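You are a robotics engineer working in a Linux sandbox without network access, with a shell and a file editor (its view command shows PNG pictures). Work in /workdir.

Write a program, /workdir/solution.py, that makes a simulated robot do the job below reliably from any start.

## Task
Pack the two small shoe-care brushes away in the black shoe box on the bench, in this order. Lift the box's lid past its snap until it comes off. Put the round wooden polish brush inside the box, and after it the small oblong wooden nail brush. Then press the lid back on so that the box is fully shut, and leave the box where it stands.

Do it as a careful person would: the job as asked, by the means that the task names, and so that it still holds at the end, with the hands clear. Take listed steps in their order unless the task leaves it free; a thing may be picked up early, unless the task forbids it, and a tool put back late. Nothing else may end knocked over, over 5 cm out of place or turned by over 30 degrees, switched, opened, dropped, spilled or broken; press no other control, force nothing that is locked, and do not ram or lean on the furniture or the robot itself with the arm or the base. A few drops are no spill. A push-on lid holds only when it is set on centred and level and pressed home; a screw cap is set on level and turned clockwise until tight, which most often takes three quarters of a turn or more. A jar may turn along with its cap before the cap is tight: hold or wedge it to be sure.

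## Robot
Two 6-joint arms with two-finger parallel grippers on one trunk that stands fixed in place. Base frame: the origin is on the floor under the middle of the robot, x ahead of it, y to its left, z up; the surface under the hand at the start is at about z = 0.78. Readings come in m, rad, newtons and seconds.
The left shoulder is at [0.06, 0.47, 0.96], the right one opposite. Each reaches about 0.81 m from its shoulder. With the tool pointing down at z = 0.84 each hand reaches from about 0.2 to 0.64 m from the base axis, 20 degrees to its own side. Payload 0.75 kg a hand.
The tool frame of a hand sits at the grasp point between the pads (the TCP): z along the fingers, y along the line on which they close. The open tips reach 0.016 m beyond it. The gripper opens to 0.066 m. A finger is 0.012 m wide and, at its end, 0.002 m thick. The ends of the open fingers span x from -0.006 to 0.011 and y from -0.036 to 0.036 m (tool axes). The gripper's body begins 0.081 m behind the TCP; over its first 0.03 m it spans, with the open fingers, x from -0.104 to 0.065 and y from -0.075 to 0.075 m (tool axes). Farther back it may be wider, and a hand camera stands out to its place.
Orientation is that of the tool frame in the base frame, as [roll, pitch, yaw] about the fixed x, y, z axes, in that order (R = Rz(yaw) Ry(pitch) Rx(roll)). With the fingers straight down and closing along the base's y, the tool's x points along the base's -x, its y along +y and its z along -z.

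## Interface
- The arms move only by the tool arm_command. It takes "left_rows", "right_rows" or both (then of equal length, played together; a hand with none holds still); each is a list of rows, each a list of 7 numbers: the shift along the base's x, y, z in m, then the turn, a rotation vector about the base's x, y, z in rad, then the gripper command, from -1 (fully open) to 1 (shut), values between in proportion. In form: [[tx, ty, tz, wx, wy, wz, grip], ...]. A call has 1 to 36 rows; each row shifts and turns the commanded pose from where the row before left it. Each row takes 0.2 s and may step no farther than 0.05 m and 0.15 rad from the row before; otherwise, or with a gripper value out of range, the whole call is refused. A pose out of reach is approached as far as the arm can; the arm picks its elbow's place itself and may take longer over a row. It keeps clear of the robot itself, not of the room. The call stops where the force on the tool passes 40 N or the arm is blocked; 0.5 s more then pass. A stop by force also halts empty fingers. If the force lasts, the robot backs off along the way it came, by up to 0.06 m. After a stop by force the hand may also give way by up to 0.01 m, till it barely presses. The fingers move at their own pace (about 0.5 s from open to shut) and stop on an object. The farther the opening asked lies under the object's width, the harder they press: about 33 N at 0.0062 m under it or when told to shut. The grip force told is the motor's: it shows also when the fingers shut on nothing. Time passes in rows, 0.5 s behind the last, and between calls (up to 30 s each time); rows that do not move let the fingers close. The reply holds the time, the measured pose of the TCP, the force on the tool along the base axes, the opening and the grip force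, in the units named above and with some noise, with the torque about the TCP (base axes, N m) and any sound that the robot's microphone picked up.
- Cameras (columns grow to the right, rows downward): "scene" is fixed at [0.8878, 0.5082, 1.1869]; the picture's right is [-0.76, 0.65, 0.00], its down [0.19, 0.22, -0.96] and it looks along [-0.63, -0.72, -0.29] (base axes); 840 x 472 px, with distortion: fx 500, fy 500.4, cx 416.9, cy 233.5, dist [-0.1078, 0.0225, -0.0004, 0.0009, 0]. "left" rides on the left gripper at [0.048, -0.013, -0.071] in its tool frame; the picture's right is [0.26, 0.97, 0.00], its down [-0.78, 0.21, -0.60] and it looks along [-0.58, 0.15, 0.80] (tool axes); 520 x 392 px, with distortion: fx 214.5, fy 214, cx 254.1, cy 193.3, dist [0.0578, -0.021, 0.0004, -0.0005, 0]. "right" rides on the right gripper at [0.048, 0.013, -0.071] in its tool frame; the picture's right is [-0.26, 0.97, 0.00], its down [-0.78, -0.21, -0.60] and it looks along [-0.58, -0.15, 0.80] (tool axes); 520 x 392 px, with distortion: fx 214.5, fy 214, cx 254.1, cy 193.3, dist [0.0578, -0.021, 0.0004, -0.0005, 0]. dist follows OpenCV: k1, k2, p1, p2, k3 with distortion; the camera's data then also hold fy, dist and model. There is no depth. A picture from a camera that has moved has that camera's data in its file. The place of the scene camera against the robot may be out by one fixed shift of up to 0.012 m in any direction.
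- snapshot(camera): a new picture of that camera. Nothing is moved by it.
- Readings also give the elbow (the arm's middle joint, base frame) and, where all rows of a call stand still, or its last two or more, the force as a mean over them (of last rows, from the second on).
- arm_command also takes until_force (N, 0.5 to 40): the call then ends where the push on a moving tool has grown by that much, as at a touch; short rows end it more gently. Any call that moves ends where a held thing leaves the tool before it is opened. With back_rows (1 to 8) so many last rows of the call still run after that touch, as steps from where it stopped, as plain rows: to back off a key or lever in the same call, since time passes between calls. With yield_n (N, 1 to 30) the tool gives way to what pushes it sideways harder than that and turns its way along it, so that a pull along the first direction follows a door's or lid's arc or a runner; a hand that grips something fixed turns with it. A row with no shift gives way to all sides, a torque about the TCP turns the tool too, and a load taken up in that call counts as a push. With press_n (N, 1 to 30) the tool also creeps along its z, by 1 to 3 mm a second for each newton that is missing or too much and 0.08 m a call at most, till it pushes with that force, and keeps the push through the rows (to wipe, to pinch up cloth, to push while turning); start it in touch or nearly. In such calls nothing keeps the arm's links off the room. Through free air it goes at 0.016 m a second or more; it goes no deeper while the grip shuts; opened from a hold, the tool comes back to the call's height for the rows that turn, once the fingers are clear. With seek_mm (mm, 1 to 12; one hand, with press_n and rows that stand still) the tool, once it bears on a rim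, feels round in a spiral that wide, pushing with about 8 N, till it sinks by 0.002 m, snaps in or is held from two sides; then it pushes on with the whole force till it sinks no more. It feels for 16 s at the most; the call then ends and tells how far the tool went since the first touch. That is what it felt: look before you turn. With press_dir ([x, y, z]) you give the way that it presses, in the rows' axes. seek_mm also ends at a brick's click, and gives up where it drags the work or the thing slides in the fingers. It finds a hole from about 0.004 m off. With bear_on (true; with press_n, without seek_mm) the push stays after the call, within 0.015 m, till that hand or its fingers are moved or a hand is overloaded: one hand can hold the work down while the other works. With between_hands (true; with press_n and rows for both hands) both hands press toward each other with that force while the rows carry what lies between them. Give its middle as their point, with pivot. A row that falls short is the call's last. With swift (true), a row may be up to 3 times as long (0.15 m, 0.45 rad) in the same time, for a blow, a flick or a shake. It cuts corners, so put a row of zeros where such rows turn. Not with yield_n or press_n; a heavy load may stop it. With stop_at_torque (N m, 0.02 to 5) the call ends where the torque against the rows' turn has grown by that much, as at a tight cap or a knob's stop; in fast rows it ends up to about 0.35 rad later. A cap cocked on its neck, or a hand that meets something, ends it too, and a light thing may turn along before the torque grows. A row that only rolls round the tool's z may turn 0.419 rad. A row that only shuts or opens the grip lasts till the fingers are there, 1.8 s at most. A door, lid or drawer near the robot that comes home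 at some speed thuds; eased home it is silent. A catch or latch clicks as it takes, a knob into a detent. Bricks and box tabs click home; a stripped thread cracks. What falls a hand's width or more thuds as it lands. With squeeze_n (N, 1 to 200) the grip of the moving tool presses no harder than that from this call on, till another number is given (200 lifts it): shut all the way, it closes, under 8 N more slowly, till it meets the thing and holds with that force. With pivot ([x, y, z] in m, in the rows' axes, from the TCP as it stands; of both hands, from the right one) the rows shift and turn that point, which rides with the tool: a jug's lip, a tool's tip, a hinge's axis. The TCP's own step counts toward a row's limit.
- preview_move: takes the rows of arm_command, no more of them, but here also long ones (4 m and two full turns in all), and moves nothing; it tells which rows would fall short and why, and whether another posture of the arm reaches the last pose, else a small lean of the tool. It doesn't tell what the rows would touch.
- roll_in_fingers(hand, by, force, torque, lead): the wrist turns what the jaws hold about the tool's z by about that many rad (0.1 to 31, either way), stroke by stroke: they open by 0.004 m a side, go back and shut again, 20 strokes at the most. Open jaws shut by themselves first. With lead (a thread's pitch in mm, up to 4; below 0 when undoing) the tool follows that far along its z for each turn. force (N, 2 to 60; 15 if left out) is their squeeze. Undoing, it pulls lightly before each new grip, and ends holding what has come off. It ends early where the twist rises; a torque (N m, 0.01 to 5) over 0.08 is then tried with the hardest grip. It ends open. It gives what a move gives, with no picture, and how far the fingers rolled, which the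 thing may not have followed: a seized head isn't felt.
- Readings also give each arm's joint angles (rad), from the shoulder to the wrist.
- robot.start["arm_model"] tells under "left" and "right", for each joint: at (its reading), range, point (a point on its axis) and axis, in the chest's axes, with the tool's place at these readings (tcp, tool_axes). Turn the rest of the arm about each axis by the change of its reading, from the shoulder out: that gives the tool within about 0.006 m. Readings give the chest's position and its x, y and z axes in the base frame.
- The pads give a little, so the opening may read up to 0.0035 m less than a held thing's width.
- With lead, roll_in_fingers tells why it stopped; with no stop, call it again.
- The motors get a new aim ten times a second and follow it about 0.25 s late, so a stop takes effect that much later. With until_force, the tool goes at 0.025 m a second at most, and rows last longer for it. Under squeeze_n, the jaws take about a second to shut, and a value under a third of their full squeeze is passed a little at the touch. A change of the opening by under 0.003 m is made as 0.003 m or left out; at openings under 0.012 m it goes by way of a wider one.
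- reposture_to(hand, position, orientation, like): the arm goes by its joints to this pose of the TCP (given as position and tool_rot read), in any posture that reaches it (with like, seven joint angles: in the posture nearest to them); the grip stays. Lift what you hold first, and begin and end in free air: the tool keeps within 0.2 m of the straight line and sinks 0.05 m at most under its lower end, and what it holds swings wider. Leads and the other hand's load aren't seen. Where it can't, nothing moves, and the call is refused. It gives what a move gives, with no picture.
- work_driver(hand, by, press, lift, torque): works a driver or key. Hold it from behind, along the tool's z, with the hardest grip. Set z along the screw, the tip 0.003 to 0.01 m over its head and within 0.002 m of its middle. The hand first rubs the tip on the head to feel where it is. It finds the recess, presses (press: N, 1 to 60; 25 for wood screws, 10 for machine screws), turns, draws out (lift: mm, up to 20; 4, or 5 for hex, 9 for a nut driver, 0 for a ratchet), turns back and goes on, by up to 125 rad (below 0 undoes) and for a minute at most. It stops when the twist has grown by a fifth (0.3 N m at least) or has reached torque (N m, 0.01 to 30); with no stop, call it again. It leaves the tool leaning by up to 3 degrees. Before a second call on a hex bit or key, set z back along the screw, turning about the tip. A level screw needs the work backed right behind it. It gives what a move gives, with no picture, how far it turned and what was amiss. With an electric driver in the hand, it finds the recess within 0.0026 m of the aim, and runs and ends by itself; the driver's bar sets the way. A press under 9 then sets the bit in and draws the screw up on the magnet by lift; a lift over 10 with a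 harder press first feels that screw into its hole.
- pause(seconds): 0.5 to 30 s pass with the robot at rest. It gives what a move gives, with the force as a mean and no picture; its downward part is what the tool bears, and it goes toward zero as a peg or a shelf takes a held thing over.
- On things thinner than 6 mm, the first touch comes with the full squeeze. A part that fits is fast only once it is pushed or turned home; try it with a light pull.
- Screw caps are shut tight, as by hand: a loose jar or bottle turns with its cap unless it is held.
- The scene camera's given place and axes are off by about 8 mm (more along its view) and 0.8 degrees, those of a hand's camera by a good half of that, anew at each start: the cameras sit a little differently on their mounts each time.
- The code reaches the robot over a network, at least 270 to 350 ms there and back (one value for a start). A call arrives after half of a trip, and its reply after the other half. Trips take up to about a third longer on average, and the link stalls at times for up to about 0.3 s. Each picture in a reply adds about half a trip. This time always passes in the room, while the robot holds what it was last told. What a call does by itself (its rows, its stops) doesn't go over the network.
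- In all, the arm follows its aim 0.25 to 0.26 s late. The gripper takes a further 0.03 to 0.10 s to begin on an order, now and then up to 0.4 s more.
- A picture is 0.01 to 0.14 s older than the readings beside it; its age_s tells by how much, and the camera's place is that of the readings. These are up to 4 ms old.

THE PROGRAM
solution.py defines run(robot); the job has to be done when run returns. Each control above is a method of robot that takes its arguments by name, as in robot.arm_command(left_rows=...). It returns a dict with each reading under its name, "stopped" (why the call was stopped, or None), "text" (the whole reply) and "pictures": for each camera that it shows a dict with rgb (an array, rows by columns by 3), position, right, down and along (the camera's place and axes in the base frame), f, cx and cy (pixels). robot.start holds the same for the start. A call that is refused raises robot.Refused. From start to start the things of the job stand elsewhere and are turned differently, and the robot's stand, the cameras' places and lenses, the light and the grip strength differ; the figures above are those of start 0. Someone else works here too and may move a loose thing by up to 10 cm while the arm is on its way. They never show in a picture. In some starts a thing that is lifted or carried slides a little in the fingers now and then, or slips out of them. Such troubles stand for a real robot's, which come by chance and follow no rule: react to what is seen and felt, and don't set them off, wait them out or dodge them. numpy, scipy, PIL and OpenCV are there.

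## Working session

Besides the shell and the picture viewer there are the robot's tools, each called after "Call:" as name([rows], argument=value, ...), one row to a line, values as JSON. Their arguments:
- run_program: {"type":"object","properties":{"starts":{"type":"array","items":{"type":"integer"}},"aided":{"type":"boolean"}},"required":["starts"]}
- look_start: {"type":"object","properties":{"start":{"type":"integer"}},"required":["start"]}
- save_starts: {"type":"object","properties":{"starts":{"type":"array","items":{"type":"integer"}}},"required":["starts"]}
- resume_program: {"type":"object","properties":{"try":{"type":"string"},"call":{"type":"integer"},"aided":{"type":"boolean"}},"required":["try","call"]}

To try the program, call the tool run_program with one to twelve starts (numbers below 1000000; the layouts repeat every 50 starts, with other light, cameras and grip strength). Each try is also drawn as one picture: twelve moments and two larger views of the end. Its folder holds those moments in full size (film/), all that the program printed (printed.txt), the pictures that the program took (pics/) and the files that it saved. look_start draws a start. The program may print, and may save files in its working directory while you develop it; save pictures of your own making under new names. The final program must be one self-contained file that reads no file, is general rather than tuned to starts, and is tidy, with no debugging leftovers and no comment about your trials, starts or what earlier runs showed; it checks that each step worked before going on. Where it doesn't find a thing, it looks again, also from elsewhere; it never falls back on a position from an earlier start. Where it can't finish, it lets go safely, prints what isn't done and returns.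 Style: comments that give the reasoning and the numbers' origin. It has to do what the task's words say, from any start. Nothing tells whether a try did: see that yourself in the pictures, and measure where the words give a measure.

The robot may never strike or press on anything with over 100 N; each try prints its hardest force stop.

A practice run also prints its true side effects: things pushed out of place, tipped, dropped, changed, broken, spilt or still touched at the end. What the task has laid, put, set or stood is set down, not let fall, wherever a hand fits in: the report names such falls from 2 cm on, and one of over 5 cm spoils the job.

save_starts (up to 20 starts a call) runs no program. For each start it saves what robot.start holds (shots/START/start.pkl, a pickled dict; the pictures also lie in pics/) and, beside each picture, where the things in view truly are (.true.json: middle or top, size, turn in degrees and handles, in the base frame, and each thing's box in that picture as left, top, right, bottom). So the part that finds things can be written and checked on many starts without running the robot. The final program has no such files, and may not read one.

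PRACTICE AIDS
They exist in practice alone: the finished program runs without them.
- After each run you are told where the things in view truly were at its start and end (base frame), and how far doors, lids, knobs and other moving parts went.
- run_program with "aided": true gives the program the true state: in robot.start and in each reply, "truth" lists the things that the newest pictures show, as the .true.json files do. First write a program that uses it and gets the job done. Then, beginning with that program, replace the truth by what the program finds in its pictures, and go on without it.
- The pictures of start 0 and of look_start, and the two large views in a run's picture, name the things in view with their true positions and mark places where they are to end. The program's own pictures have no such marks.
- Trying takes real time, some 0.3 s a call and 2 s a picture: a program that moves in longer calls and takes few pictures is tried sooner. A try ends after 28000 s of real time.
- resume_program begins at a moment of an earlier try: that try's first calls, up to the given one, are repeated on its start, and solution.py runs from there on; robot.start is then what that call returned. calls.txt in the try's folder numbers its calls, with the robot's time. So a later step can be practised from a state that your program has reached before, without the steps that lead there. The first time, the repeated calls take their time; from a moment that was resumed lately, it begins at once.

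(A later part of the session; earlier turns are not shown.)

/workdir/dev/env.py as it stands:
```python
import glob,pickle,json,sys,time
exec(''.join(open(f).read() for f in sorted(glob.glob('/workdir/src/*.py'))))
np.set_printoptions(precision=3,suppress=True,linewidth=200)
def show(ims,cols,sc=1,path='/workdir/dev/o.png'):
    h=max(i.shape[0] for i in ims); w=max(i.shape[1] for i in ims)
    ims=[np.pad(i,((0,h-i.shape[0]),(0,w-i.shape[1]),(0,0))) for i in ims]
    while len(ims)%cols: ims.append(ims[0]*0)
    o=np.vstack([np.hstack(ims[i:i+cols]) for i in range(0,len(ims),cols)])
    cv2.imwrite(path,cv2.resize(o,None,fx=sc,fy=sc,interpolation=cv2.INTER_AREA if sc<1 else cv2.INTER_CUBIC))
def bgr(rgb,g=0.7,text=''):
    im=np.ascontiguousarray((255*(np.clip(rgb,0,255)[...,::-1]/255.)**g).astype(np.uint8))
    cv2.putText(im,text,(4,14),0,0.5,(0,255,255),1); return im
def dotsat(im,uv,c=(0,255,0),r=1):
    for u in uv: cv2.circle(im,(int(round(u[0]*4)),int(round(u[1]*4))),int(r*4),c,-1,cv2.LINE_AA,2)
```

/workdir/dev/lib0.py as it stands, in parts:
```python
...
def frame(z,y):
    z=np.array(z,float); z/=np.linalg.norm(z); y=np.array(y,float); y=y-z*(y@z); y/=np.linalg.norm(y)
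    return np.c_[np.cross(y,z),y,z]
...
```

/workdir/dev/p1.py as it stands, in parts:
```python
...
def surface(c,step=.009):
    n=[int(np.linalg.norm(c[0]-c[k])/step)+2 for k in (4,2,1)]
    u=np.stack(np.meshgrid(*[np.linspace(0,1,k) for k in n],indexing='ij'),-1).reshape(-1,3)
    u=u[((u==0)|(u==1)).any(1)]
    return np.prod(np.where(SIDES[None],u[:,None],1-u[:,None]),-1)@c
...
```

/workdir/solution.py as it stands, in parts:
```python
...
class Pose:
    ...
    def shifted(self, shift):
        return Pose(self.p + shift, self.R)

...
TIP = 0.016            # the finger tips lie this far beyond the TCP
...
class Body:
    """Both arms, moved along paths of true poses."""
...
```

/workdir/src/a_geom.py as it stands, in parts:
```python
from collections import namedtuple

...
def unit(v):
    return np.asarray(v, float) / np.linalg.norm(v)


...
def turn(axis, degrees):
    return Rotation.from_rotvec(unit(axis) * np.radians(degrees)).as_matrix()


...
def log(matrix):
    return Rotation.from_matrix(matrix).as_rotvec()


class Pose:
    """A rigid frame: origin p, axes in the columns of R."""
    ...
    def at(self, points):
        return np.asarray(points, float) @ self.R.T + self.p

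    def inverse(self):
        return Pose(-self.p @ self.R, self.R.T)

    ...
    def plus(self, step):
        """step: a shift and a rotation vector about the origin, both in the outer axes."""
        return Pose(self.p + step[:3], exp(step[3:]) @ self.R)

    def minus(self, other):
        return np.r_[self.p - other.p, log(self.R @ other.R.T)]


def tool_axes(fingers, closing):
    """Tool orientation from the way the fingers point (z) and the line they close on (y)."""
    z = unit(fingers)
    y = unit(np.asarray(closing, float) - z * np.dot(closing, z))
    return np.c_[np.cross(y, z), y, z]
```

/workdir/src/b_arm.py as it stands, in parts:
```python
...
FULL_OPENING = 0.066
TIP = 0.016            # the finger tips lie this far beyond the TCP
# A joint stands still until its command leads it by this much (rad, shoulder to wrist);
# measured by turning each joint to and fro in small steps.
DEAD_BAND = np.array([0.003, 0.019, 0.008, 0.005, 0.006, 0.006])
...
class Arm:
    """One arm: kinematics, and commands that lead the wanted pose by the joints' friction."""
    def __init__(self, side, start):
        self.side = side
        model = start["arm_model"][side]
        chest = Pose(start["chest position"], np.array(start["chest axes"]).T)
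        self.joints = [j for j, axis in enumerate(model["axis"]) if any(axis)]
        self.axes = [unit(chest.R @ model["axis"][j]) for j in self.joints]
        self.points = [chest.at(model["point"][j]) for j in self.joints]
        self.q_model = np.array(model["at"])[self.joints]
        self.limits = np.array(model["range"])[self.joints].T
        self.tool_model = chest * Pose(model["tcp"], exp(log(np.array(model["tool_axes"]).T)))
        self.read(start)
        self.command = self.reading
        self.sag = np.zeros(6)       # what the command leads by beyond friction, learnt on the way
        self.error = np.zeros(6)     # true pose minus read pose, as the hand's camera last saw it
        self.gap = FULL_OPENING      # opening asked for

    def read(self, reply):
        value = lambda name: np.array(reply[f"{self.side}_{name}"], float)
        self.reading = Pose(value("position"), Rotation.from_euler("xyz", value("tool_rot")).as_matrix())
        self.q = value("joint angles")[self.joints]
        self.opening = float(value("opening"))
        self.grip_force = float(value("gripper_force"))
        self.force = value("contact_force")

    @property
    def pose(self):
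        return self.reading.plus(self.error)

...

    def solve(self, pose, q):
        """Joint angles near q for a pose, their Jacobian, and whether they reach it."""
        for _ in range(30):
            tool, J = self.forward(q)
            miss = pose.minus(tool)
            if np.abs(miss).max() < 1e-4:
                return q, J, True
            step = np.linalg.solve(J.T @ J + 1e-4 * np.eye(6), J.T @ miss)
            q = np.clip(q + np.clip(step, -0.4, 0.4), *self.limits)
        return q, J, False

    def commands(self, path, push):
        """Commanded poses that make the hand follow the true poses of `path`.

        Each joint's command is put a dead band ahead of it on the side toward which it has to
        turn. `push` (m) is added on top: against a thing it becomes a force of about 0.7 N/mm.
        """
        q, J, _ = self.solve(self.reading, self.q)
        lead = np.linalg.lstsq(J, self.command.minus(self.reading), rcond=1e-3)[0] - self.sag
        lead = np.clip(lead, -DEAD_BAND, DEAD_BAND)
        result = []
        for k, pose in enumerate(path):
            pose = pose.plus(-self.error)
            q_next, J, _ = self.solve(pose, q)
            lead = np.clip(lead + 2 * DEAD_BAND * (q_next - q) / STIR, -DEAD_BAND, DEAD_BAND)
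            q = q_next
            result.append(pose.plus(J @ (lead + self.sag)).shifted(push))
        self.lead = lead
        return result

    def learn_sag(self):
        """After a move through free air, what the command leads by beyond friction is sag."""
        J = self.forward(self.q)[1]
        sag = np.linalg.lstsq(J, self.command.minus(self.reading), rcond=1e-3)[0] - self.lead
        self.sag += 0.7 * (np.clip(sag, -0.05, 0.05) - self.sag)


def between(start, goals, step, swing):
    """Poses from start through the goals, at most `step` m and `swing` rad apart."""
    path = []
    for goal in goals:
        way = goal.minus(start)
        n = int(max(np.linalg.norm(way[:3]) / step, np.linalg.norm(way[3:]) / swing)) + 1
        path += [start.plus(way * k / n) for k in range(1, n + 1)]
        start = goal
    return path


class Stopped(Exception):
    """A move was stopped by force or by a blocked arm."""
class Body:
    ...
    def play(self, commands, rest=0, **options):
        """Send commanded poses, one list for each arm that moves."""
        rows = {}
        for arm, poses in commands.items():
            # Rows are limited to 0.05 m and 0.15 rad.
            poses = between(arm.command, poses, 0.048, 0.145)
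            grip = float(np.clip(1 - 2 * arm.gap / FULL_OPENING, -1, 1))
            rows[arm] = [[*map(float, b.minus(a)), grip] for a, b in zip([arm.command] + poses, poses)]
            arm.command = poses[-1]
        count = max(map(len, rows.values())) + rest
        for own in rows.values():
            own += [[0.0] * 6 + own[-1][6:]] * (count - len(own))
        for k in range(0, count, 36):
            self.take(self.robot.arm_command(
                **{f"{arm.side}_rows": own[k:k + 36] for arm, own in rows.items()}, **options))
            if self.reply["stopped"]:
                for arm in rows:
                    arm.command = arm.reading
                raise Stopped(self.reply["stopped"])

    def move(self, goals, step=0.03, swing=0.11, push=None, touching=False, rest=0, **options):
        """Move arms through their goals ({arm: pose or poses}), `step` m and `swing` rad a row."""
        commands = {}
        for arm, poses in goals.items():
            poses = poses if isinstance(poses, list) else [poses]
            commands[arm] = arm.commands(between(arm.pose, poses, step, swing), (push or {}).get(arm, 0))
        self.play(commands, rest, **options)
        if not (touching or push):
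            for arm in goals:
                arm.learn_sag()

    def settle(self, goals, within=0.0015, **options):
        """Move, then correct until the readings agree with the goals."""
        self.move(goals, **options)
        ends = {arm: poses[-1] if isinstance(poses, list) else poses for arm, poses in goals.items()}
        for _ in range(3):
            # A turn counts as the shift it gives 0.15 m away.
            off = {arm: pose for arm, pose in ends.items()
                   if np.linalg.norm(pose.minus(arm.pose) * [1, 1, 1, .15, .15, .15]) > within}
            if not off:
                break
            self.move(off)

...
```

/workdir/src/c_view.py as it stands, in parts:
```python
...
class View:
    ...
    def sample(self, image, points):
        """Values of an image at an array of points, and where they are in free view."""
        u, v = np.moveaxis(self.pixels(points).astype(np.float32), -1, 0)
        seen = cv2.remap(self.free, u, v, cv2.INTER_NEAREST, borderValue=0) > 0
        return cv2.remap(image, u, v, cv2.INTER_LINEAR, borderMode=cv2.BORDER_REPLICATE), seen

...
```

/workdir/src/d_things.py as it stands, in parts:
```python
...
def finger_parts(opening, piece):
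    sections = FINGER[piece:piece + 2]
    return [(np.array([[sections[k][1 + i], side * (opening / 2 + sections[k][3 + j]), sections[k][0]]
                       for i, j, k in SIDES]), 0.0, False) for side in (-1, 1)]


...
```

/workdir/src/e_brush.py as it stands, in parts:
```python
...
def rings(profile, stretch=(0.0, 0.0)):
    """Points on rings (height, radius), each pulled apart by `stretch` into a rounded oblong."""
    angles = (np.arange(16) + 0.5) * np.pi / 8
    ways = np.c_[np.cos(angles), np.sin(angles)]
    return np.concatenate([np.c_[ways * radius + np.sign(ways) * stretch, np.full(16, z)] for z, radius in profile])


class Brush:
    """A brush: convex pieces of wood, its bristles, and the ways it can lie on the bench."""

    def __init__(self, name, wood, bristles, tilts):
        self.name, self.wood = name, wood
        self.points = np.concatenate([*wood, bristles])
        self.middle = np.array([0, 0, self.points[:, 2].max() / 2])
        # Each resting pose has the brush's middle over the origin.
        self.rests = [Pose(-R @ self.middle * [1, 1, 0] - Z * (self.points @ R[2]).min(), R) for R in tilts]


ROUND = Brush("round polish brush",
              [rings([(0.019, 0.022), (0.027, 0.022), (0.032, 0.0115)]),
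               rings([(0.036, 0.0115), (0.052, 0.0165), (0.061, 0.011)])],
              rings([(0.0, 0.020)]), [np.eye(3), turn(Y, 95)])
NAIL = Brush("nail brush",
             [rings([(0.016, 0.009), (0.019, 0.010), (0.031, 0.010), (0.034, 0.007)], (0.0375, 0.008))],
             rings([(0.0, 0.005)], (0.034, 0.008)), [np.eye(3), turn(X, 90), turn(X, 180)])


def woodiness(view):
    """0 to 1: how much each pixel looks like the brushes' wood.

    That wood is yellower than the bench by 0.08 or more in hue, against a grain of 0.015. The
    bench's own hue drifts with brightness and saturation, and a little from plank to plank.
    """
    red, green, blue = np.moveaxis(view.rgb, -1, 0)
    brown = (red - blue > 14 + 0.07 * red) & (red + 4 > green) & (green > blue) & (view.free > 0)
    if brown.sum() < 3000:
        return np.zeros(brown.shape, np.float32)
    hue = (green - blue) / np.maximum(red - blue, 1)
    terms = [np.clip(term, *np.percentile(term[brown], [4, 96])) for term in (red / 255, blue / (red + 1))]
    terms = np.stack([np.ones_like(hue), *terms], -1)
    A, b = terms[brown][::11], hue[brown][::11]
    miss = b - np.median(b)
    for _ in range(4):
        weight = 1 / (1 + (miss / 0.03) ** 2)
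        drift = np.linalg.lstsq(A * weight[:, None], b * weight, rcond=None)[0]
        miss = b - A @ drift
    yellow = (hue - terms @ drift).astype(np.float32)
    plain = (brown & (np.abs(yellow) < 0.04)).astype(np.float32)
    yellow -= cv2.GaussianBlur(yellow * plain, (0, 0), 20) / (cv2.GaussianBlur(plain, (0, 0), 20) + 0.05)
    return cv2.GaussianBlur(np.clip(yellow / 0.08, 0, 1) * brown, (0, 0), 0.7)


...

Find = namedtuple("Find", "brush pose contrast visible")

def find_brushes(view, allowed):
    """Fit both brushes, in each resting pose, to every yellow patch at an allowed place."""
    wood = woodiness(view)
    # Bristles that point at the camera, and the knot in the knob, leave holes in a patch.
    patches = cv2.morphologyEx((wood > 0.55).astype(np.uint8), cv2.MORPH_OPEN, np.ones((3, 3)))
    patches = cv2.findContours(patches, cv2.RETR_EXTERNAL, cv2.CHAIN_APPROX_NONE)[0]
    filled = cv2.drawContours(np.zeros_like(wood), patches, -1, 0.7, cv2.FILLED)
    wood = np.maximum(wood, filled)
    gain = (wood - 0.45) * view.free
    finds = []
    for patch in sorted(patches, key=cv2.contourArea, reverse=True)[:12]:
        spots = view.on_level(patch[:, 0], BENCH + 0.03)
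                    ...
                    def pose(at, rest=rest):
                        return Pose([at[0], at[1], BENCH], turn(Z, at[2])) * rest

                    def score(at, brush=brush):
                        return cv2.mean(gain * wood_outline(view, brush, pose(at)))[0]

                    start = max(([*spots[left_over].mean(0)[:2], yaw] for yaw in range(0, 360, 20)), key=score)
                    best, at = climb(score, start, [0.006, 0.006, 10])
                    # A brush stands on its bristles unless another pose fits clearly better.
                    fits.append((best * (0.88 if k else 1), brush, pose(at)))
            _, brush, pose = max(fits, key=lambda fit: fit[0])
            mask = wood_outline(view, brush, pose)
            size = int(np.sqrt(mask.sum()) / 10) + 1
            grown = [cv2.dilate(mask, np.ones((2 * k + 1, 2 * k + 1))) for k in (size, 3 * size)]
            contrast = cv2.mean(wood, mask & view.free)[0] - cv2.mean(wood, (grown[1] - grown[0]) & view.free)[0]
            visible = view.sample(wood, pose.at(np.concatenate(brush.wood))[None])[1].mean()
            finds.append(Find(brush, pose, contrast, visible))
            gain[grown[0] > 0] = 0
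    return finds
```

View /workdir/dev/o.png

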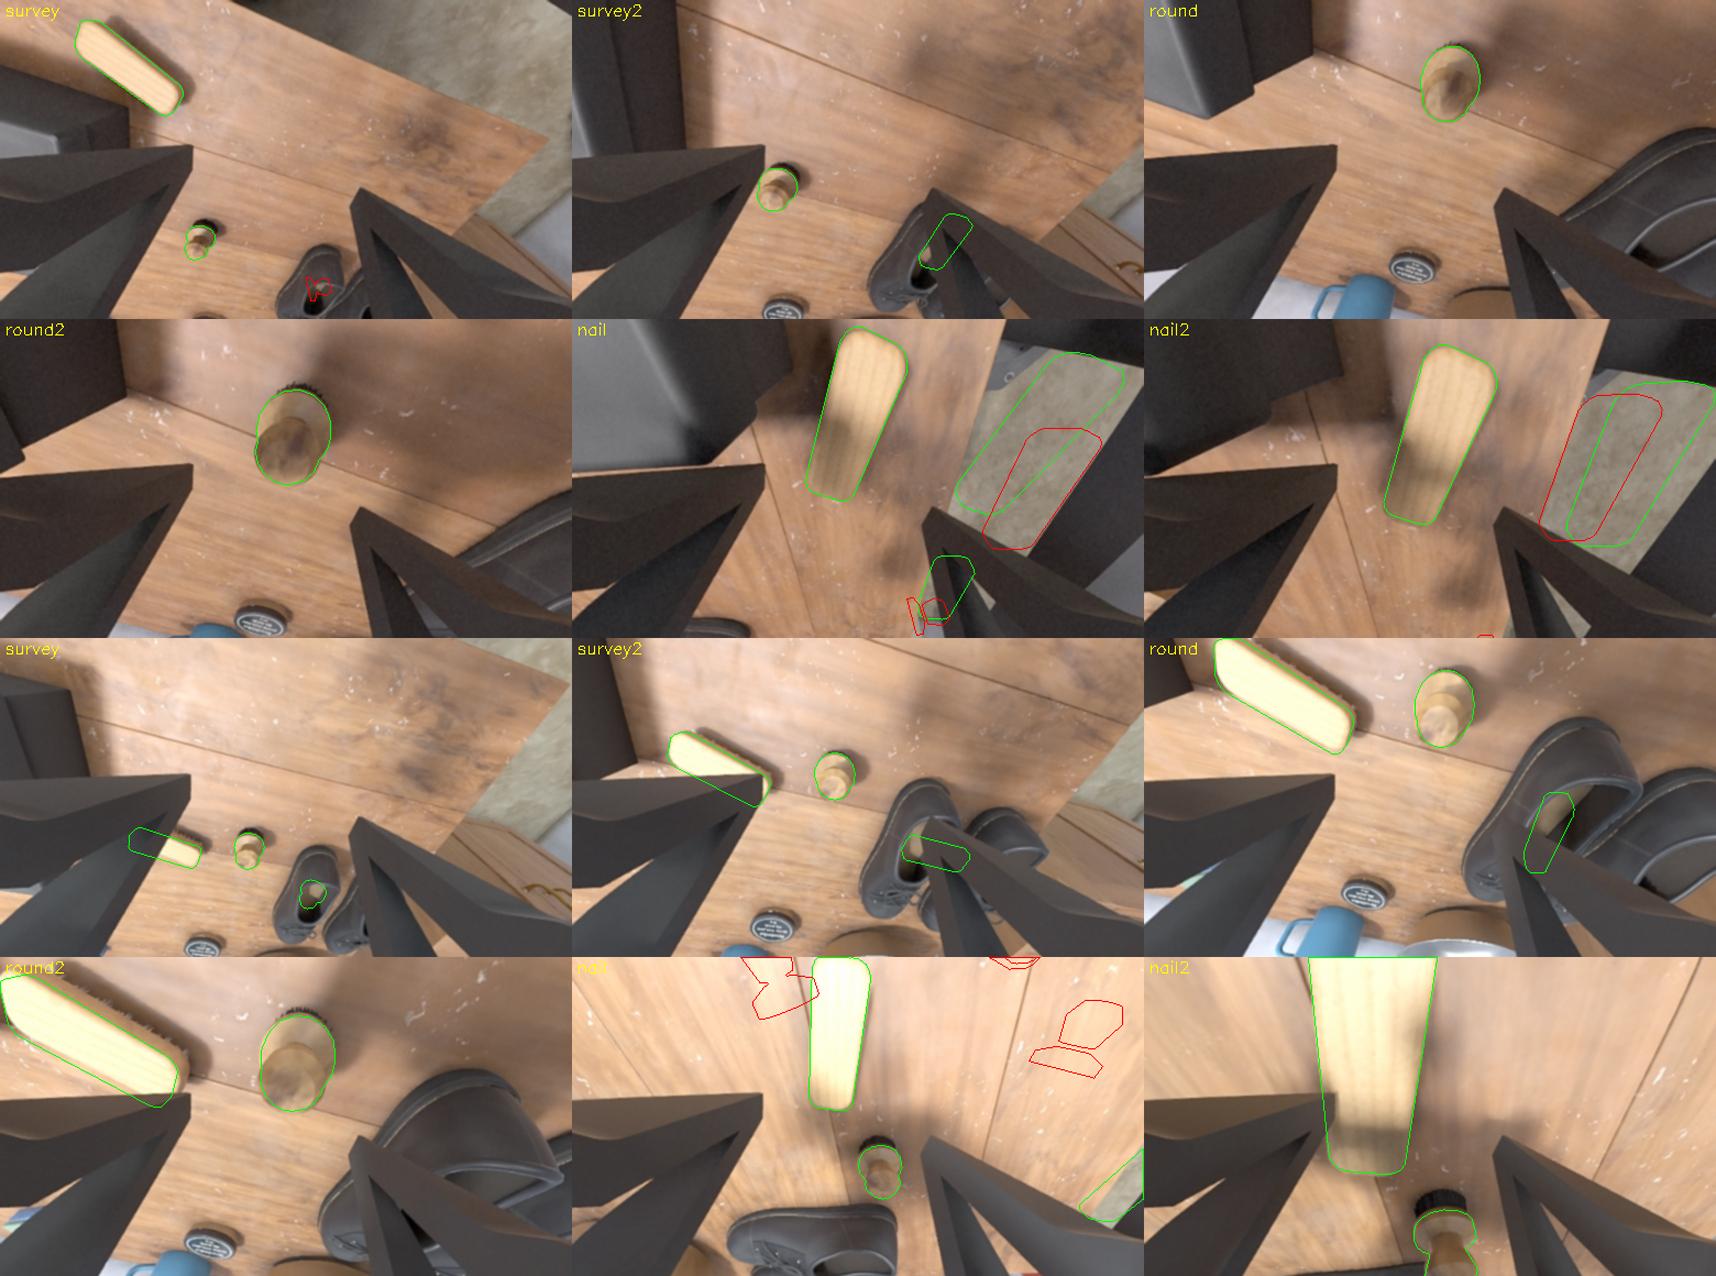

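```bash
cd /workdir && python3 - <<'E'
s=open('src/e_brush.py').read()
old=s[s.index("class Brush:"):s.index("def woodiness")]
new='''class Brush:
    """A brush: convex pieces of wood, its bristles, its long axis, and the ways it can rest.

    Each way is given as a tilt, the points at which it can then be gripped, and its width there.
    """

    def __init__(self, name, wood, bristles, axis, ways):
        self.name, self.wood, self.axis = name, wood, axis
        self.points = np.concatenate([*wood, bristles])
        self.middle = np.array([0, 0, self.points[:, 2].max() / 2])
        self.rests = [Rest(Pose(-R @ self.middle * [1, 1, 0] - Z * (self.points @ R[2]).min(), R), grips, width)
                      for R, grips, width in ways]


Rest = namedtuple("Rest", "pose grips width")
ROUND = Brush("round polish brush",
              [rings([(0.019, 0.022), (0.027, 0.022), (0.032, 0.0115)]),
               rings([(0.036, 0.0115), (0.052, 0.0165), (0.061, 0.011)])],
              rings([(0.0, 0.020)]), Z,
              [(np.eye(3), [(0, 0, 0.049)], 0.033), (turn(Y, 95), [(0.003, 0, 0.022)], 0.044)])
NAIL = Brush("nail brush",
             [rings([(0.016, 0.009), (0.019, 0.010), (0.031, 0.010), (0.034, 0.007)], (0.0375, 0.008))],
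             rings([(0.0, 0.005)], (0.034, 0.008)), X,
             [(turn(X, roll), [(x, 0, z) for x in (0, -0.015, 0.015, -0.028, 0.028)], 0.036)
              for roll, z in ((0, 0.024), (90, 0.017), (180, 0.022))])


'''
s=s.replace(old,new)
s=s.replace('''    """0 to 1: how much each pixel looks like the brushes' wood.
''','''    """How much each pixel looks like the brushes' wood (0 to 1), and where the bench shows.
''')
s=s.replace('''        return np.zeros(brown.shape, np.float32)
''','''        return np.zeros(brown.shape, np.float32), brown
    # The floor is yellowish too, but greyer than wood that is not overexposed.
    saturation = 1 - blue / (red + 1)
    brown &= (saturation > 0.62 * np.percentile(saturation[brown], 60)) | (red > 235)
''')
s=s.replace("for term in (red / 255, blue / (red + 1))]","for term in (green / 255, saturation)]")
s=s.replace('''    return cv2.GaussianBlur(np.clip(yellow / 0.08, 0, 1) * brown, (0, 0), 0.7)''','''    return cv2.GaussianBlur(np.clip(yellow / 0.08, 0, 1) * brown, (0, 0), 0.7), brown & (yellow < 0.05)''')
s=s.replace('"brush pose contrast visible"','"brush rest pose contrast visible"')
s=s.replace("    wood = woodiness(view)\n","    wood, bench = woodiness(view)\n")
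s=s.replace("turn(Z, at[2])) * rest\n","turn(Z, at[2])) * rest.pose\n")
s=s.replace("brush, pose(at)))","brush, rest, pose(at)))").replace("_, brush, pose = max","_, brush, rest, pose = max")
old=s[s.index("            contrast = cv2.mean"):s.index("            gain[grown")]
new='''            around = (grown[1] - grown[0]) & view.free
            contrast = cv2.mean(wood, mask & view.free)[0] - cv2.mean(wood, around)[0]
            visible = view.sample(wood, pose.at(np.concatenate(brush.wood))[None])[1].mean()
            # A shoe's insole is as yellow, but has no bench round it.
            if contrast > 0.35 and cv2.mean(bench.astype(np.uint8), around)[0] > 0.4:
                finds.append(Find(brush, rest, pose, contrast, visible))
'''
s=s.replace(old,new)
open('src/e_brush.py','w').write(s)

s=open('src/b_arm.py').read()
s=s.replace('''TIP = 0.016            # the finger tips lie this far beyond the TCP
''','''TIP = np.array([0.0045, 0, 0.016])          # midway between the ends of the fingers, in tool axes
DOWN = tool_axes(-Z, Y)
# The wrist gets 0.606 m from the shoulder; an arm stretched that far can no longer be steered.
REACH = 0.594
''')
s=s.replace('''        self.read(start)
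''','''        self.shoulder, self.wrist = self.points[1], self.tool_model.inverse().at(self.points[4])
        self.read(start)
''')
s=s.replace('''        self.error = np.zeros(6)     # true pose minus read pose, as the hand's camera last saw it
''','''        self.offset = np.zeros(6)    # true joint angles minus read ones, as the cameras show them
        self.push = np.zeros(3)      # force asked for
''')
s=s.replace('''        self.force = value("contact_force")
''','''        self.force = value("contact_force")
        self.J = self.forward(self.q)[1]
''')
s=s.replace("return self.reading.plus(self.error)","return self.reading.plus(self.J @ self.offset)")
old=s[s.index("    def solve("):s.index("    def learn_sag")]
new='''    def solve(self, pose, q):
        """Joint angles near q for a pose, their Jacobian, and whether they reach it."""
        for _ in range(30):
            tool, J = self.forward(q)
            miss = pose.minus(tool)
            if np.abs(miss).max() < 1e-4:
                return q, J, bool(np.all((q > self.limits[0] + 0.1) & (q < self.limits[1] - 0.1)))
            q = q + np.clip(np.linalg.solve(J.T @ J + 1e-5 * np.eye(6), J.T @ miss), -0.3, 0.3)
            q[2] = max(q[2], 0.1)                           # the elbow bends one way only
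            q[5] = (q[5] + np.pi) % (2 * np.pi) - np.pi     # the hand rolls half a turn either way
        return q, J, False

    def stretch(self, p, R):
        """Distance from shoulder to wrist for tool positions p and orientation R."""
        return np.linalg.norm(p + R @ self.wrist - self.shoulder, axis=-1)

    def within_reach(self, pose):
        """The pose, with the fingers leaning away from the shoulder as far as is needed."""
        axis = np.cross(pose.R[:, 2], pose.p - self.shoulder)
        for _ in range(80):
            if self.stretch(pose.p, pose.R) <= REACH:
                break
            pose = Pose(pose.p, turn(axis, 0.5) @ pose.R)
        return pose

    def route(self, *goals):
        """Straight ways to the goals, on which the hand turns as its joints' ranges allow."""
        path, q, p = [], self.q, self.pose.p
        for goal in map(self.within_reach, goals):
            q_goal = self.solve(goal, q)[0]
            n = int(np.abs(q_goal - q).max() / 0.6) + 1
            path += [Pose(p + (goal.p - p) * k / n, self.forward(q + (q_goal - q) * k / n)[0].R)
                     for k in range(1, n)] + [goal]
            q, p = q_goal, goal.p
        return path

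    def commands(self, path, push):
        """Commanded poses that make the hand follow the true poses of `path`.

        Each joint's command is put a dead band ahead of it on the side toward which it has to
        turn, and farther by what the force `push` takes, which sets in evenly along the path.
        """
        q, J, _ = self.solve(self.reading, self.q)
        lead = np.linalg.lstsq(J, self.command.minus(self.reading), rcond=1e-3)[0] - self.sag
        lead = np.clip(lead - self.push @ J[:3] / STIFFNESS, -DEAD_BAND, DEAD_BAND)
        result = []
        for pose, force in zip(path, np.linspace(self.push, push, len(path) + 1)[1:]):
            pose = self.within_reach(pose)
            J = self.solve(pose.plus(-J @ self.offset), q)[1]
            pose = self.within_reach(pose.plus(-J @ self.offset))
            q_next, J, _ = self.solve(pose, q)
            lead = np.clip(lead + 2 * DEAD_BAND * (q_next - q) / STIR, -DEAD_BAND, DEAD_BAND)
            q = q_next
            result.append(pose.plus(J @ (lead + self.sag + force @ J[:3] / STIFFNESS)))
        self.lead, self.push = lead, np.array(push, float)
        return result

'''
s=s.replace(old,new)
s=s.replace('''STIR =''','''STIFFNESS = np.array([100, 200, 100, 20, 30, 20.0])      # N m a radian
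STIR =''')
s=s.replace("def between(start, goals, step, swing):","def between(start, goals, step, swing, least=1):")
s=s.replace("n = int(max(np.linalg.norm(way[:3]) / step, np.linalg.norm(way[3:]) / swing)) + 1","n = max(int(max(np.linalg.norm(way[:3]) / step, np.linalg.norm(way[3:]) / swing)) + 1, least)")
s=s.replace('''            if self.reply["stopped"]:
                for arm in rows:
                    arm.command = arm.reading
                raise Stopped(self.reply["stopped"])''','''            if self.reply["stopped"] or "as far as the arm can" in self.reply["text"]:
                for arm in rows:
                    arm.command, arm.push = arm.reading, np.zeros(3)
                raise Stopped(self.reply["stopped"] or "out of reach")''')
old=s[s.index("    def move(self, goals"):s.index("    def settle(")]
new='''    def move(self, goals, step=0.03, swing=0.11, least=1, push=None, touching=False, rest=0, **options):
        """Move arms through their goals ({arm: pose or poses}), `step` m and `swing` rad a row."""
        commands = {}
        for arm, poses in goals.items():
            path = between(arm.pose, poses if isinstance(poses, list) else [poses], step, swing, least)
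            commands[arm] = arm.commands(path, (push or {}).get(arm, np.zeros(3)))
        self.play(commands, rest, **options)
        if not (touching or push):
            for arm in goals:
                arm.learn_sag()

'''
s=s.replace(old,new)
s=s.replace("ends = {arm: poses[-1] if isinstance(poses, list) else poses for arm, poses in goals.items()}","ends = {arm: arm.within_reach(poses[-1] if isinstance(poses, list) else poses)\n                for arm, poses in goals.items()}")
open('src/b_arm.py','w').write(s)
E
cat > src/f_plan.py <<'E'


# ---------------------------------------------------------------- where to grip and to set down

def span(x, y, z):
    return np.array([[x[i], y[j], z[k]] for i, j, k in SIDES])


# The hand behind the fingers (tool axes): rail, camera, housing, wrist.
HAND = [span((-0.025, 0.025), (-0.075, 0.075), (-0.076, -0.095)),
        span((0.025, 0.065), (-0.026, 0.026), (-0.069, -0.09)),
        span((-0.106, -0.05), (-0.03, 0.03), (-0.083, -0.11)),
        span((-0.03, 0.03), (-0.03, 0.03), (-0.095, -0.16))]
PAD = np.array([0.004, 0, 0.007])           # the part of the finger pads that grips a brush
WALL = 0.003                                # thickness of the box's walls and floor


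def hand_points(opening):
    """Points about 9 mm apart on the hand's surface."""
    points = []
    for corners in HAND + [part[0] for piece in (0, 1) for part in finger_parts(opening, piece)]:
        steps = [np.linspace(0, 1, int(np.linalg.norm(corners[0] - corners[k]) / 0.009) + 2) for k in (4, 2, 1)]
        shares = np.stack(np.meshgrid(*steps), -1).reshape(-1, 1, 3)
        shares = shares[((shares == 0) | (shares == 1)).any((1, 2))]
        points.append(np.where(SIDES, shares, 1 - shares).prod(-1) @ corners)
    return np.concatenate(points)


class Ground:
    """The bench with the open box, and with posts (x, y, radius, top) for what else stands there."""

    def __init__(self, box, posts):
        self.box, self.posts = box, posts

    def lowest(self, points, spots, margin):
        """How low a body can come straight down over each spot, keeping `margin` to the sides.

        `points` (..., 3) are the body's, from its origin; `spots` (..., 2) are for that origin.
        """
        xy = points[..., :2] + spots[..., None, :]
        beyond = (np.abs((xy - self.box.p[:2]) @ self.box.R[:2, :2]) - BOX[:2] / 2).max(-1)
        heights = BENCH + np.where(beyond > margin, 0, np.where(beyond < -WALL - margin, WALL, BOX[2] + margin / 2))
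        for x, y, radius, top in self.posts:
            near = np.hypot(xy[..., 0] - x, xy[..., 1] - y) < radius + margin
            heights = np.where(near, np.maximum(heights, top), heights)
        return (heights - points[..., 2]).max(-1)


def posts_for(brush, pose):
    """Posts that cover a brush."""
    points = pose.at(brush.points)
    spine = pose.at(brush.middle + np.outer([-0.03, 0, 0.03], brush.axis))
    return [(x, y, 0.022, points[:, 2].max()) for x, y in np.unique(spine[:, :2].round(3), axis=0)]


def leaning(yaw, forward, sideways):
    return turn(Z, yaw) @ DOWN @ turn(Y, forward) @ turn(X, sideways)


def rolls_freely(arm, p, R):
    """Whether the hand's roll stays clear of its stop, half a turn from the camera facing the arm."""
    return (p - arm.shoulder)[..., :2] @ unit(R[:2, 0]) < 0.85 * np.linalg.norm((p - arm.shoulder)[..., :2], axis=-1)


class Places:
    """The hand poses over the box that the arm reaches, each as low as the hand itself fits."""

    def __init__(self, arm, ground, opening):
        self.ground = ground
        grid = np.mgrid[-0.06:0.061:0.01, -0.1:0.121:0.01, 0:1].reshape(3, -1).T
        spots, points, found = ground.box.at(grid) + 0.06 * Z, hand_points(opening), []
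        for yaw, forward, sideways in itertools.product(range(0, 360, 15), range(-30, 31, 10), (-15, 0, 15)):
            R = leaning(yaw, forward, sideways)
            near = spots[(arm.stretch(spots, R) < REACH - 0.004) & rolls_freely(arm, spots, R)]
            # The spots nearest to the arm's limit lie deepest in the box; more are of no use.
            near = near[np.argsort(-arm.stretch(near, R))[:40]]
            turned = points @ R.T
            for margin in (0.007, 0.013):
                heights = ground.lowest(turned[turned[:, 2] < BOX[2]], near[:, :2], margin)
                penalty = 0.0001 * (abs(forward) + 2 * abs(sideways)) + 0.013 - margin
                found += [(spot[:2], R, z, margin, penalty) for spot, z in zip(near, heights)]
        found.sort(key=lambda place: place[2] + place[4])
        self.spots, self.R, self.heights, self.margins, self.penalties = map(np.array, zip(*found[:1500]))

    def best(self, brush, held):
        """Cost and hand pose for setting down a brush that lies at `held` in the tool frame.

        The cost is how far its middle sinks when let go (m), plus small charges for awkwardness.
        """
        points = np.swapaxes(self.R @ held.at(brush.points[::3]).T, 1, 2)
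        heights = np.maximum(self.heights, self.ground.lowest(points, self.spots, 0.008))
        middles = self.R @ held.at(brush.middle)
        fall = heights + middles[:, 2] - (BENCH + WALL + brush.middle[2])
        tilt = np.degrees(np.arccos(np.clip((self.R @ held.R[:, 2])[:, 2], -1, 1)))
        # The round brush topples when it lands aslant; the nail brush just settles.
        cost = fall.clip(0) + self.penalties + np.minimum(tilt, 45) * (0.0008 if brush is ROUND else 0.00005)
        k = cost.argmin()
        return cost[k], Pose([*self.spots[k], heights[k]], self.R[k])


def best_grip(arm, find, ground, places):
    """The hand pose that grips a brush clear of everything and lets it be set down best."""
    axis = find.pose.R @ find.brush.axis
    heading = np.degrees(np.arctan2(axis[1], axis[0]))
    yaws = range(0, 360, 20) if abs(axis[2]) > 0.9 else (heading, heading + 180)
    points, options = hand_points(min(find.rest.width + 0.024, FULL_OPENING)), []
    for grip, forward, sideways in itertools.product(find.rest.grips, range(-30, 31, 10), (-12, 0, 12)):
        setting_down = None
        for yaw in yaws:
            R = leaning(yaw, forward, sideways)
            hand = Pose(find.pose.at(grip) - R @ PAD, R)
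            # The look before the grip is taken from 0.05 m farther back.
            stretch = max(arm.stretch(hand.p, R), arm.stretch(hand.p + 0.05 * Z, R))
            if stretch > REACH - 0.004 or not rolls_freely(arm, hand.p, R):
                continue
            margins = [m for m in (0.005, 0.01, 0.02) if ground.lowest(points @ R.T, hand.p[:2], m) < hand.p[2]]
            if not margins:
                continue
            if setting_down is None or len(yaws) == 2:
                setting_down = places.best(find.brush, hand.inverse() * find.pose)[0]
            off_middle = np.linalg.norm((find.pose.at(grip) - find.pose.at(find.brush.middle))[:2])
            options.append((setting_down + 0.0001 * abs(forward) + 0.0005 * abs(sideways) + 0.15 * off_middle
                            + 0.6 * (0.02 - max(margins)) + 0.2 * max(stretch - 0.57, 0)
                            + 0.001 * np.linalg.norm(log(R @ arm.pose.R.T)), hand))
    return min(options, key=lambda option: option[0])[1] if options else None
E
sed -i 's/^from collections import namedtuple$/import itertools\nfrom collections import namedtuple/' src/a_geom.py
cat > dev/p2.py <<'E'
exec(open('/workdir/dev/env.py').read())
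def desc(h):
    z=h.R[:,2]; return '%s lean%2.0f'%(np.round(h.p,3),np.degrees(np.arccos(-z[2])))
for i in [int(a) for a in sys.argv[1:]]:
    T={t['name']:t for c in ['scene','left','right'] for t in json.load(open(f'shots/{i}/pics/000_{c}.true.json'))['things']}
    arm=Arm('left',pickle.load(open(f'shots/{i}/start.pkl','rb'))); b=T['shoe box']; box=Pose([*b['centre'][:2],BENCH])
    F={B:Find(B,B.rests[0],Pose([*T[B.name]['centre'][:2],BENCH],turn(Z,T[B.name]['yaw'])),1,1) for B in (ROUND,NAIL)}
    posts=posts_for(NAIL,F[NAIL].pose); t=time.time()
    for B in (ROUND,NAIL):
        g=Ground(box,posts); P=Places(arm,g,.048); t1=time.time(); h=best_grip(arm,F[B],g,P)
        if h is None: print(i,B.name,'NONE'); continue
        held=h.inverse()*F[B].pose; c,pl=P.best(B,held); bp=pl*held
        print(i,np.round(box.p[:2],2),B.name[:5],'grip',desc(h),'off %.3f'%np.linalg.norm((h.at(PAD)-F[B].pose.p)[:2]),'place',desc(box.inverse()*pl),'fall %.3f gap %.3f tilt %.0f'%(bp.at(B.middle)[2]-.783-B.middle[2],bp.at(B.points)[:,2].min()-.783,np.degrees(np.arccos(min(1,bp.R[2,2])))),'%.1f %.1fs'%(t1-t,time.time()-t1)); t=time.time()
        posts=posts_for(B,Pose([*bp.p[:2],.783]))
E
python3 dev/p2.py 1 10 3 0 6 13 19 14 4
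```

```text
1 [ 0.46 -0.05] round grip [0.542 0.161 0.837] lean10 off 0.000 place [0.   0.06 0.06] lean10 fall -0.000 gap 0.000 tilt 0 2.5 0.3s
1 [ 0.46 -0.05] nail  grip [0.262 0.142 0.808] lean30 off 0.000 place [ 0.    -0.01   0.031] lean30 fall 0.000 gap 0.000 tilt 0 2.1 1.1s
10 [ 0.46 -0.1 ] round grip [0.567 0.217 0.835] lean10 off 0.000 place [-0.01   0.1    0.058] lean10 fall -0.000 gap 0.000 tilt 0 1.7 0.3s
10 [ 0.46 -0.1 ] nail  grip [0.481 0.12  0.812] lean32 off 0.015 place [0.01  0.03  0.037] lean30 fall 0.002 gap 0.000 tilt 10 1.4 0.4s
3 [ 0.46 -0.1 ] round grip [0.607 0.101 0.837] lean30 off 0.000 place [0.02 0.03 0.06] lean30 fall -0.000 gap 0.000 tilt 0 1.7 0.1s
3 [ 0.46 -0.1 ] nail  grip [0.381 0.244 0.811] lean 0 off 0.000 place [-0.02   0.1    0.052] lean10 fall 0.019 gap 0.012 tilt 10 1.3 1.1s
0 [ 0.51 -0.1 ] round grip [0.571 0.152 0.834] lean20 off 0.000 place [-0.03   0.1    0.068] lean20 fall 0.010 gap 0.010 tilt 0 0.9 0.3s
0 [ 0.51 -0.1 ] nail  grip [0.462 0.159 0.812] lean20 off 0.028 place [-0.03   0.03   0.073] lean33 fall 0.024 gap -0.001 tilt 52 0.8 0.3s
6 [ 0.51 -0.1 ] round grip [0.574 0.176 0.834] lean20 off 0.000 place [-0.03   0.1    0.068] lean20 fall 0.010 gap 0.010 tilt 0 1.0 0.3s
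6 [ 0.51 -0.1 ] nail  grip [0.377 0.099 0.812] lean30 off 0.028 place [-0.03   0.03   0.076] lean33 fall 0.025 gap -0.001 tilt 62 0.8 0.3s
13 [ 0.46 -0.15] round grip [0.51  0.225 0.834] lean20 off 0.000 place [-0.03   0.1    0.068] lean20 fall 0.010 gap 0.010 tilt 0 0.8 0.4s
13 [ 0.46 -0.15] nail  grip [0.536 0.131 0.812] lean20 off 0.028 place [0.04  0.09  0.073] lean33 fall 0.024 gap -0.001 tilt 52 0.6 0.4s
19 [ 0.46 -0.15] round grip [0.564 0.058 0.833] lean30 off 0.000 place [-0.02   0.08   0.066] lean30 fall 0.010 gap 0.010 tilt 0 0.7 0.1s
19 [ 0.46 -0.15] nail  grip [0.337 0.11  0.812] lean20 off 0.028 place [0.04  0.09  0.073] lean33 fall 0.024 gap -0.001 tilt 52 0.6 0.2s
14 [ 0.51 -0.15] round grip [0.602 0.065 0.833] lean32 off 0.000 place [-0.01   0.09   0.085] lean33 fall 0.029 gap 0.029 tilt 3 0.3 0.0s
14 [ 0.51 -0.15] nail  grip [0.544 0.165 0.812] lean30 off 0.028 place [-0.04   0.06   0.088] lean33 fall 0.037 gap 0.011 tilt 62 0.3 0.4s
4 [ 0.46 -0.05] round grip [0.646 0.196 0.837] lean30 off 0.000 place [0.05 0.05 0.06] lean30 fall -0.000 gap 0.000 tilt 0 2.4 0.1s
4 [ 0.46 -0.05] nail  grip [0.438 0.287 0.811] lean 0 off 0.000 place [-0.04  0.06  0.04] lean 0 fall 0.006 gap 0.006 tilt 0 2.0 1.1s
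```

```bash
cd /workdir && cat > dev/e11.py <<'E'


import pickle
def run(robot):
    b=Body(robot); L,R=b.arms; rec=[]; rng=np.random.default_rng(0)
    def note(tag):
        for a in b.arms:
            r=b.reply
            rec.append((tag,a.side,a.command.minus(a.reading),a.J.copy(),np.r_[r[a.side+'_contact_force'],r[a.side+'_wrist_torque']],a.q.copy(),a.pose.p))
    base={L:Pose([0.42,0.3,1.0],DOWN),R:Pose([0.42,-0.45,0.95],tool_axes([0,1,-.4],-X))}
    b.move({a:a.route(p) for a,p in base.items()})
    for i in range(40):
        b.play({a:[p.plus(rng.normal(size=6)*[.012,.012,.012,.05,.05,.05])] for a,p in base.items()},rest=3); note('free')
    # how well is the left arm steered near full stretch?
    err=[]
    for reach in (0.57,0.585,0.593,0.599):
        globals()['REACH']=0.61
        Rr=leaning(-90,-25,0); e=[]
        for i in range(6):
            p=np.array([0.44,0.0,0.97])+rng.normal(size=3)*[.015,.015,.01]
            d=unit((p-L.shoulder)*[1,1,0])
            for _ in range(5): p=p+d*(reach-L.stretch(p,Rr))
            g=Pose(p,Rr)
            try:
                b.move({L:L.route(g)}); e1=L.pose.minus(g); b.settle({L:g}); e2=L.pose.minus(g)
                e.append((round(1000*np.linalg.norm(e1[:3]),1),round(1000*np.linalg.norm(e2[:3]),1),round(np.degrees(np.linalg.norm(e2[3:])),1)))
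            except Stopped as s: e.append(str(s))
        print(reach,np.array(e).tolist())
    pickle.dump(rec,open('rec.pkl','wb'))
E
cat src/*.py dev/e11.py > solution.py
```

```text
(no output)
```

Call:
run_program(starts=[14])

```text
start 14: the program ran to its end; ended at 204 s after 155 calls; force stops 0; side effects: none; picture: runs/014_start14/film.png
truly, at the start (base frame, m): shoe box middle [0.51, -0.15, 0.838], turned -90.0 degrees; round polish brush middle [0.605, 0.058, 0.811], turned 24.0 degrees; nail brush middle [0.572, 0.17, 0.797], turned -169.0 degrees; box lid middle [0.51, -0.15, 0.882], turned -90.0 degrees
truly, at the end (base frame, m): shoe box middle [0.51, -0.15, 0.838], turned -90.0 degrees; round polish brush middle [0.605, 0.058, 0.811], turned 24.0 degrees; nail brush middle [0.572, 0.17, 0.797], turned -169.0 degrees; box lid middle [0.51, -0.15, 0.882], turned -90.0 degrees; left bench drawer middle [0.498, 0.1, 0.672], slid to 0.0 (shut 0.0, open 0.32); black school shoe middle [0.66, 0.338, 0.822], turned -89.0 degrees
truly, parts that move: left bench drawer slides from 0 (shut) to 320 (open) mm: 0 at the start, 0 to 0 on the way, 0 at the end
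0.57 [[8.2, 1.7, 0.2], [2.2, 1.6, 0.3], [1.9, 3.7, 0.5], [5.1, 2.7, 0.6], [4.2, 2.4, 0.3], [2.6, 2.7, 0.4]]
0.585 [[2.6, 1.6, 0.4], [5.1, 0.4, 0.2], [1.8, 2.0, 0.4], [4.6, 0.8, 0.4], [1.3, 3.0, 0.7], [3.7, 1.9, 0.5]]
0.593 [[3.7, 1.1, 0.5], [2.7, 4.1, 0.7], [6.1, 5.0, 1.1], [4.2, 1.6, 0.2], [1.5, 3.1, 0.6], [1.5, 1.0, 0.3]]
0.599 [[2.3, 1.1, 0.3], [6.4, 14.5, 1.3], [1.0, 5.9, 1.2], [1.9, 2.6, 0.3], [3.5, 4.8, 0.5], [7.2, 2.0, 0.4]]
```

```bash
cd /workdir && python3 - <<'E'
import pickle,numpy as np
np.set_printoptions(precision=3,suppress=True,linewidth=200)
rec=pickle.load(open('runs/014_start14/rec.pkl','rb'))
for side in('left','right'):
    D=np.array([np.linalg.solve(J,d) for t,s,d,J,w,q,p in rec if s==side]); T=np.array([J.T@w for t,s,d,J,w,q,p in rec if s==side])
    for j in range(6):
        c=np.polyfit(D[:,j],T[:,j],1); print(side,j,'K %.1f'%-c[0],'off %.2f'%c[1],'corr %.2f'%np.corrcoef(D[:,j],T[:,j])[0,1],'dq',np.percentile(D[:,j],[5,25,50,75,95]),'tau',np.percentile(T[:,j],[5,50,95]))
E
```

```text
left 0 K 67.6 off 0.68 corr -0.50 dq [0.004 0.007 0.009 0.011 0.015] tau [-0.576  0.016  0.632]
left 1 K -9.7 off 0.60 corr 0.13 dq [-0.018 -0.014 -0.01   0.015  0.018] tau [-0.931  0.577  2.606]
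left 2 K 419.8 off -1.75 corr -0.83 dq [-0.018 -0.01  -0.006  0.002  0.006] tau [-5.021  1.53   5.186]
left 3 K -4.1 off 0.06 corr 0.09 dq [-0.018 -0.015 -0.013 -0.01  -0.008] tau [-0.175 -0.016  0.252]
left 4 K -221.9 off 0.61 corr 0.46 dq [-0.012 -0.008 -0.002 -0.001  0.004] tau [-3.197 -0.304  2.862]
left 5 K 1.6 off 0.01 corr -0.18 dq [0.005 0.01  0.013 0.015 0.02 ] tau [-0.07  -0.007  0.059]
right 0 K 29.5 off 0.06 corr -0.06 dq [-0.004 -0.002  0.001  0.005  0.006] tau [-2.782  0.135  2.522]
right 1 K 81.6 off -0.70 corr -0.96 dq [-0.036 -0.032 -0.019 -0.     0.003] tau [-1.227  0.891  2.549]
right 2 K 234.3 off 2.50 corr -0.72 dq [-0.005  0.004  0.008  0.017  0.022] tau [-3.048  1.38   3.396]
right 3 K -64.2 off -0.74 corr 0.28 dq [0.    0.004 0.007 0.009 0.013] tau [-1.39  -0.863  0.989]
right 4 K -47.4 off 1.02 corr 0.10 dq [-0.034 -0.03  -0.026 -0.024 -0.018] tau [-2.835 -0.236  2.685]
right 5 K 3.4 off -0.05 corr -0.42 dq [-0.022 -0.019 -0.016 -0.011 -0.006] tau [-0.063  0.     0.056]
```

```bash
cd /workdir && cat > dev/e11.py <<'E'


import pickle
def run(robot):
    b=Body(robot); L,R=b.arms; rec=[]; rng=np.random.default_rng(0); a=R
    R.gap=0
    for k,(xy,Rr) in enumerate((([0.42,-0.45],DOWN),([0.5,-0.45],leaning(90,30,0)),([0.5,-0.5],leaning(0,-25,0)))):
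        g=Pose(np.array([*xy,0.785])-Rr@TIP,Rr)
        b.settle({a:a.route(g.shifted(.1*Z),g.shifted(.02*Z))}); b.move({a:g}); c0=a.command
        for i in range(14):
            d=np.r_[rng.uniform(-.012,.012,2),-rng.uniform(.012,.03)] if i else np.array([0,0,-.02])
            try: b.play({a:[c0.shifted(d)]},rest=3)
            except Stopped as s: print(s); break
            r=b.reply
            rec.append((k,d,a.command.minus(a.reading),a.J.copy(),np.r_[r[a.side+'_contact_force'],r[a.side+'_wrist_torque']],a.sag.copy(),a.pose.p))
        b.move({a:g.shifted(.12*Z)},touching=True)
    pickle.dump(rec,open('rec.pkl','wb'))
E
cat src/*.py dev/e11.py > solution.py
```

```text
(no output)
```

Call:
run_program(starts=[12])

```text
start 12: the program ran to its end; ended at 42 s after 24 calls; force stops 3, the hardest at 51 N; side effects: none; picture: runs/015_start12/film.png
truly, at the start (base frame, m): shoe box middle [0.46, -0.05, 0.838], turned -90.0 degrees; round polish brush middle [0.626, 0.158, 0.811], turned -107.0 degrees; nail brush middle [0.305, 0.202, 0.797], turned -180.0 degrees; box lid middle [0.46, -0.05, 0.882], turned -90.0 degrees
truly, at the end (base frame, m): shoe box middle [0.46, -0.05, 0.838], turned -90.0 degrees; round polish brush middle [0.626, 0.158, 0.811], turned -107.0 degrees; nail brush middle [0.305, 0.202, 0.797], turned -180.0 degrees; crumb of dried mud middle [0.515, -0.72, 0.786], turned -50.0 degrees; crumb of dried mud middle [0.528, -0.769, 0.785], turned -10.0 degrees; box lid middle [0.46, -0.05, 0.882], turned -90.0 degrees; slatted shoe stand middle [0.88, -0.64, 0.813], turned -90.0 degrees
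stopped in row 3 (right hand): the force on the tool passed its limit at 51 N (the readings are from after the stop); the commanded pose is now the measured one
stopped in row 3 (right hand): the force on the tool passed its limit at 40 N (the readings are from after the stop); the commanded pose is now the measured one
stopped in row 3 (right hand): the force on the tool passed its limit at 43 N (the readings are from after the stop); the commanded pose is now the measured one
```

```bash
cd /workdir && python3 - <<'E'
import pickle,numpy as np
np.set_printoptions(precision=3,suppress=True,linewidth=200)
rec=pickle.load(open('runs/015_start12/rec.pkl','rb'))
D=np.array([np.linalg.solve(r[3],r[2])-r[5] for r in rec]); T=np.array([r[3].T@r[4] for r in rec])
for j in range(6):
    c=np.polyfit(D[:,j],T[:,j],1); print(j,'K %.1f'%-c[0],'off %.2f'%c[1],'corr %.2f'%np.corrcoef(D[:,j],T[:,j])[0,1],'dq',np.percentile(D[:,j],[5,50,95]),'tau',np.percentile(T[:,j],[5,50,95]))
for r,d,t in list(zip(rec,D,T))[::4]: print(r[0],r[1],r[4],r[6],d,t)
E
```

```text
0 K 54.4 off 0.45 corr -0.99 dq [-0.014 -0.004  0.009] tau [0.018 0.579 1.267]
1 K 511.1 off 14.58 corr -0.93 dq [0.037 0.05  0.053] tau [-13.566  -8.773  -4.698]
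2 K 454.2 off 1.23 corr -0.97 dq [-0.002  0.001  0.021] tau [-8.115 -1.05   3.097]
3 K 110.8 off 0.17 corr -0.95 dq [-0.001  0.001  0.027] tau [-2.875 -0.541  0.767]
4 K -196.7 off 6.46 corr 0.86 dq [-0.024 -0.02  -0.012] tau [1.245 3.32  3.86 ]
5 K -16.3 off -0.10 corr 0.97 dq [-0.     0.005  0.007] tau [-0.097 -0.044  0.017]
1 [ 0.    0.   -0.02] [-10.6    0.8   24.9   -0.08   0.29  -0.12] [ 0.5   -0.438  0.792] [-0.004  0.05   0.001  0.001 -0.02   0.005] [ 0.579 -8.773 -1.05  -0.541  3.32  -0.044]
```

```bash
cd /workdir && sed -i 's/d=np.r_\[rng.uniform(-.012,.012,2),-rng.uniform(.012,.03)\] if i else np.array(\[0,0,-.02\])/d=np.r_[rng.uniform(-.009,.009,2),-rng.uniform(.008,.015)] if i else np.array([0,0,-.01])/; s/try: b.play({a:\[c0.shifted(d)\]},rest=3)/try: b.play({a:between(a.command,[c0.shifted(d)],.003,1)},rest=3)/' dev/e11.py && cat src/*.py dev/e11.py > solution.py
```

```text
(no output)
```

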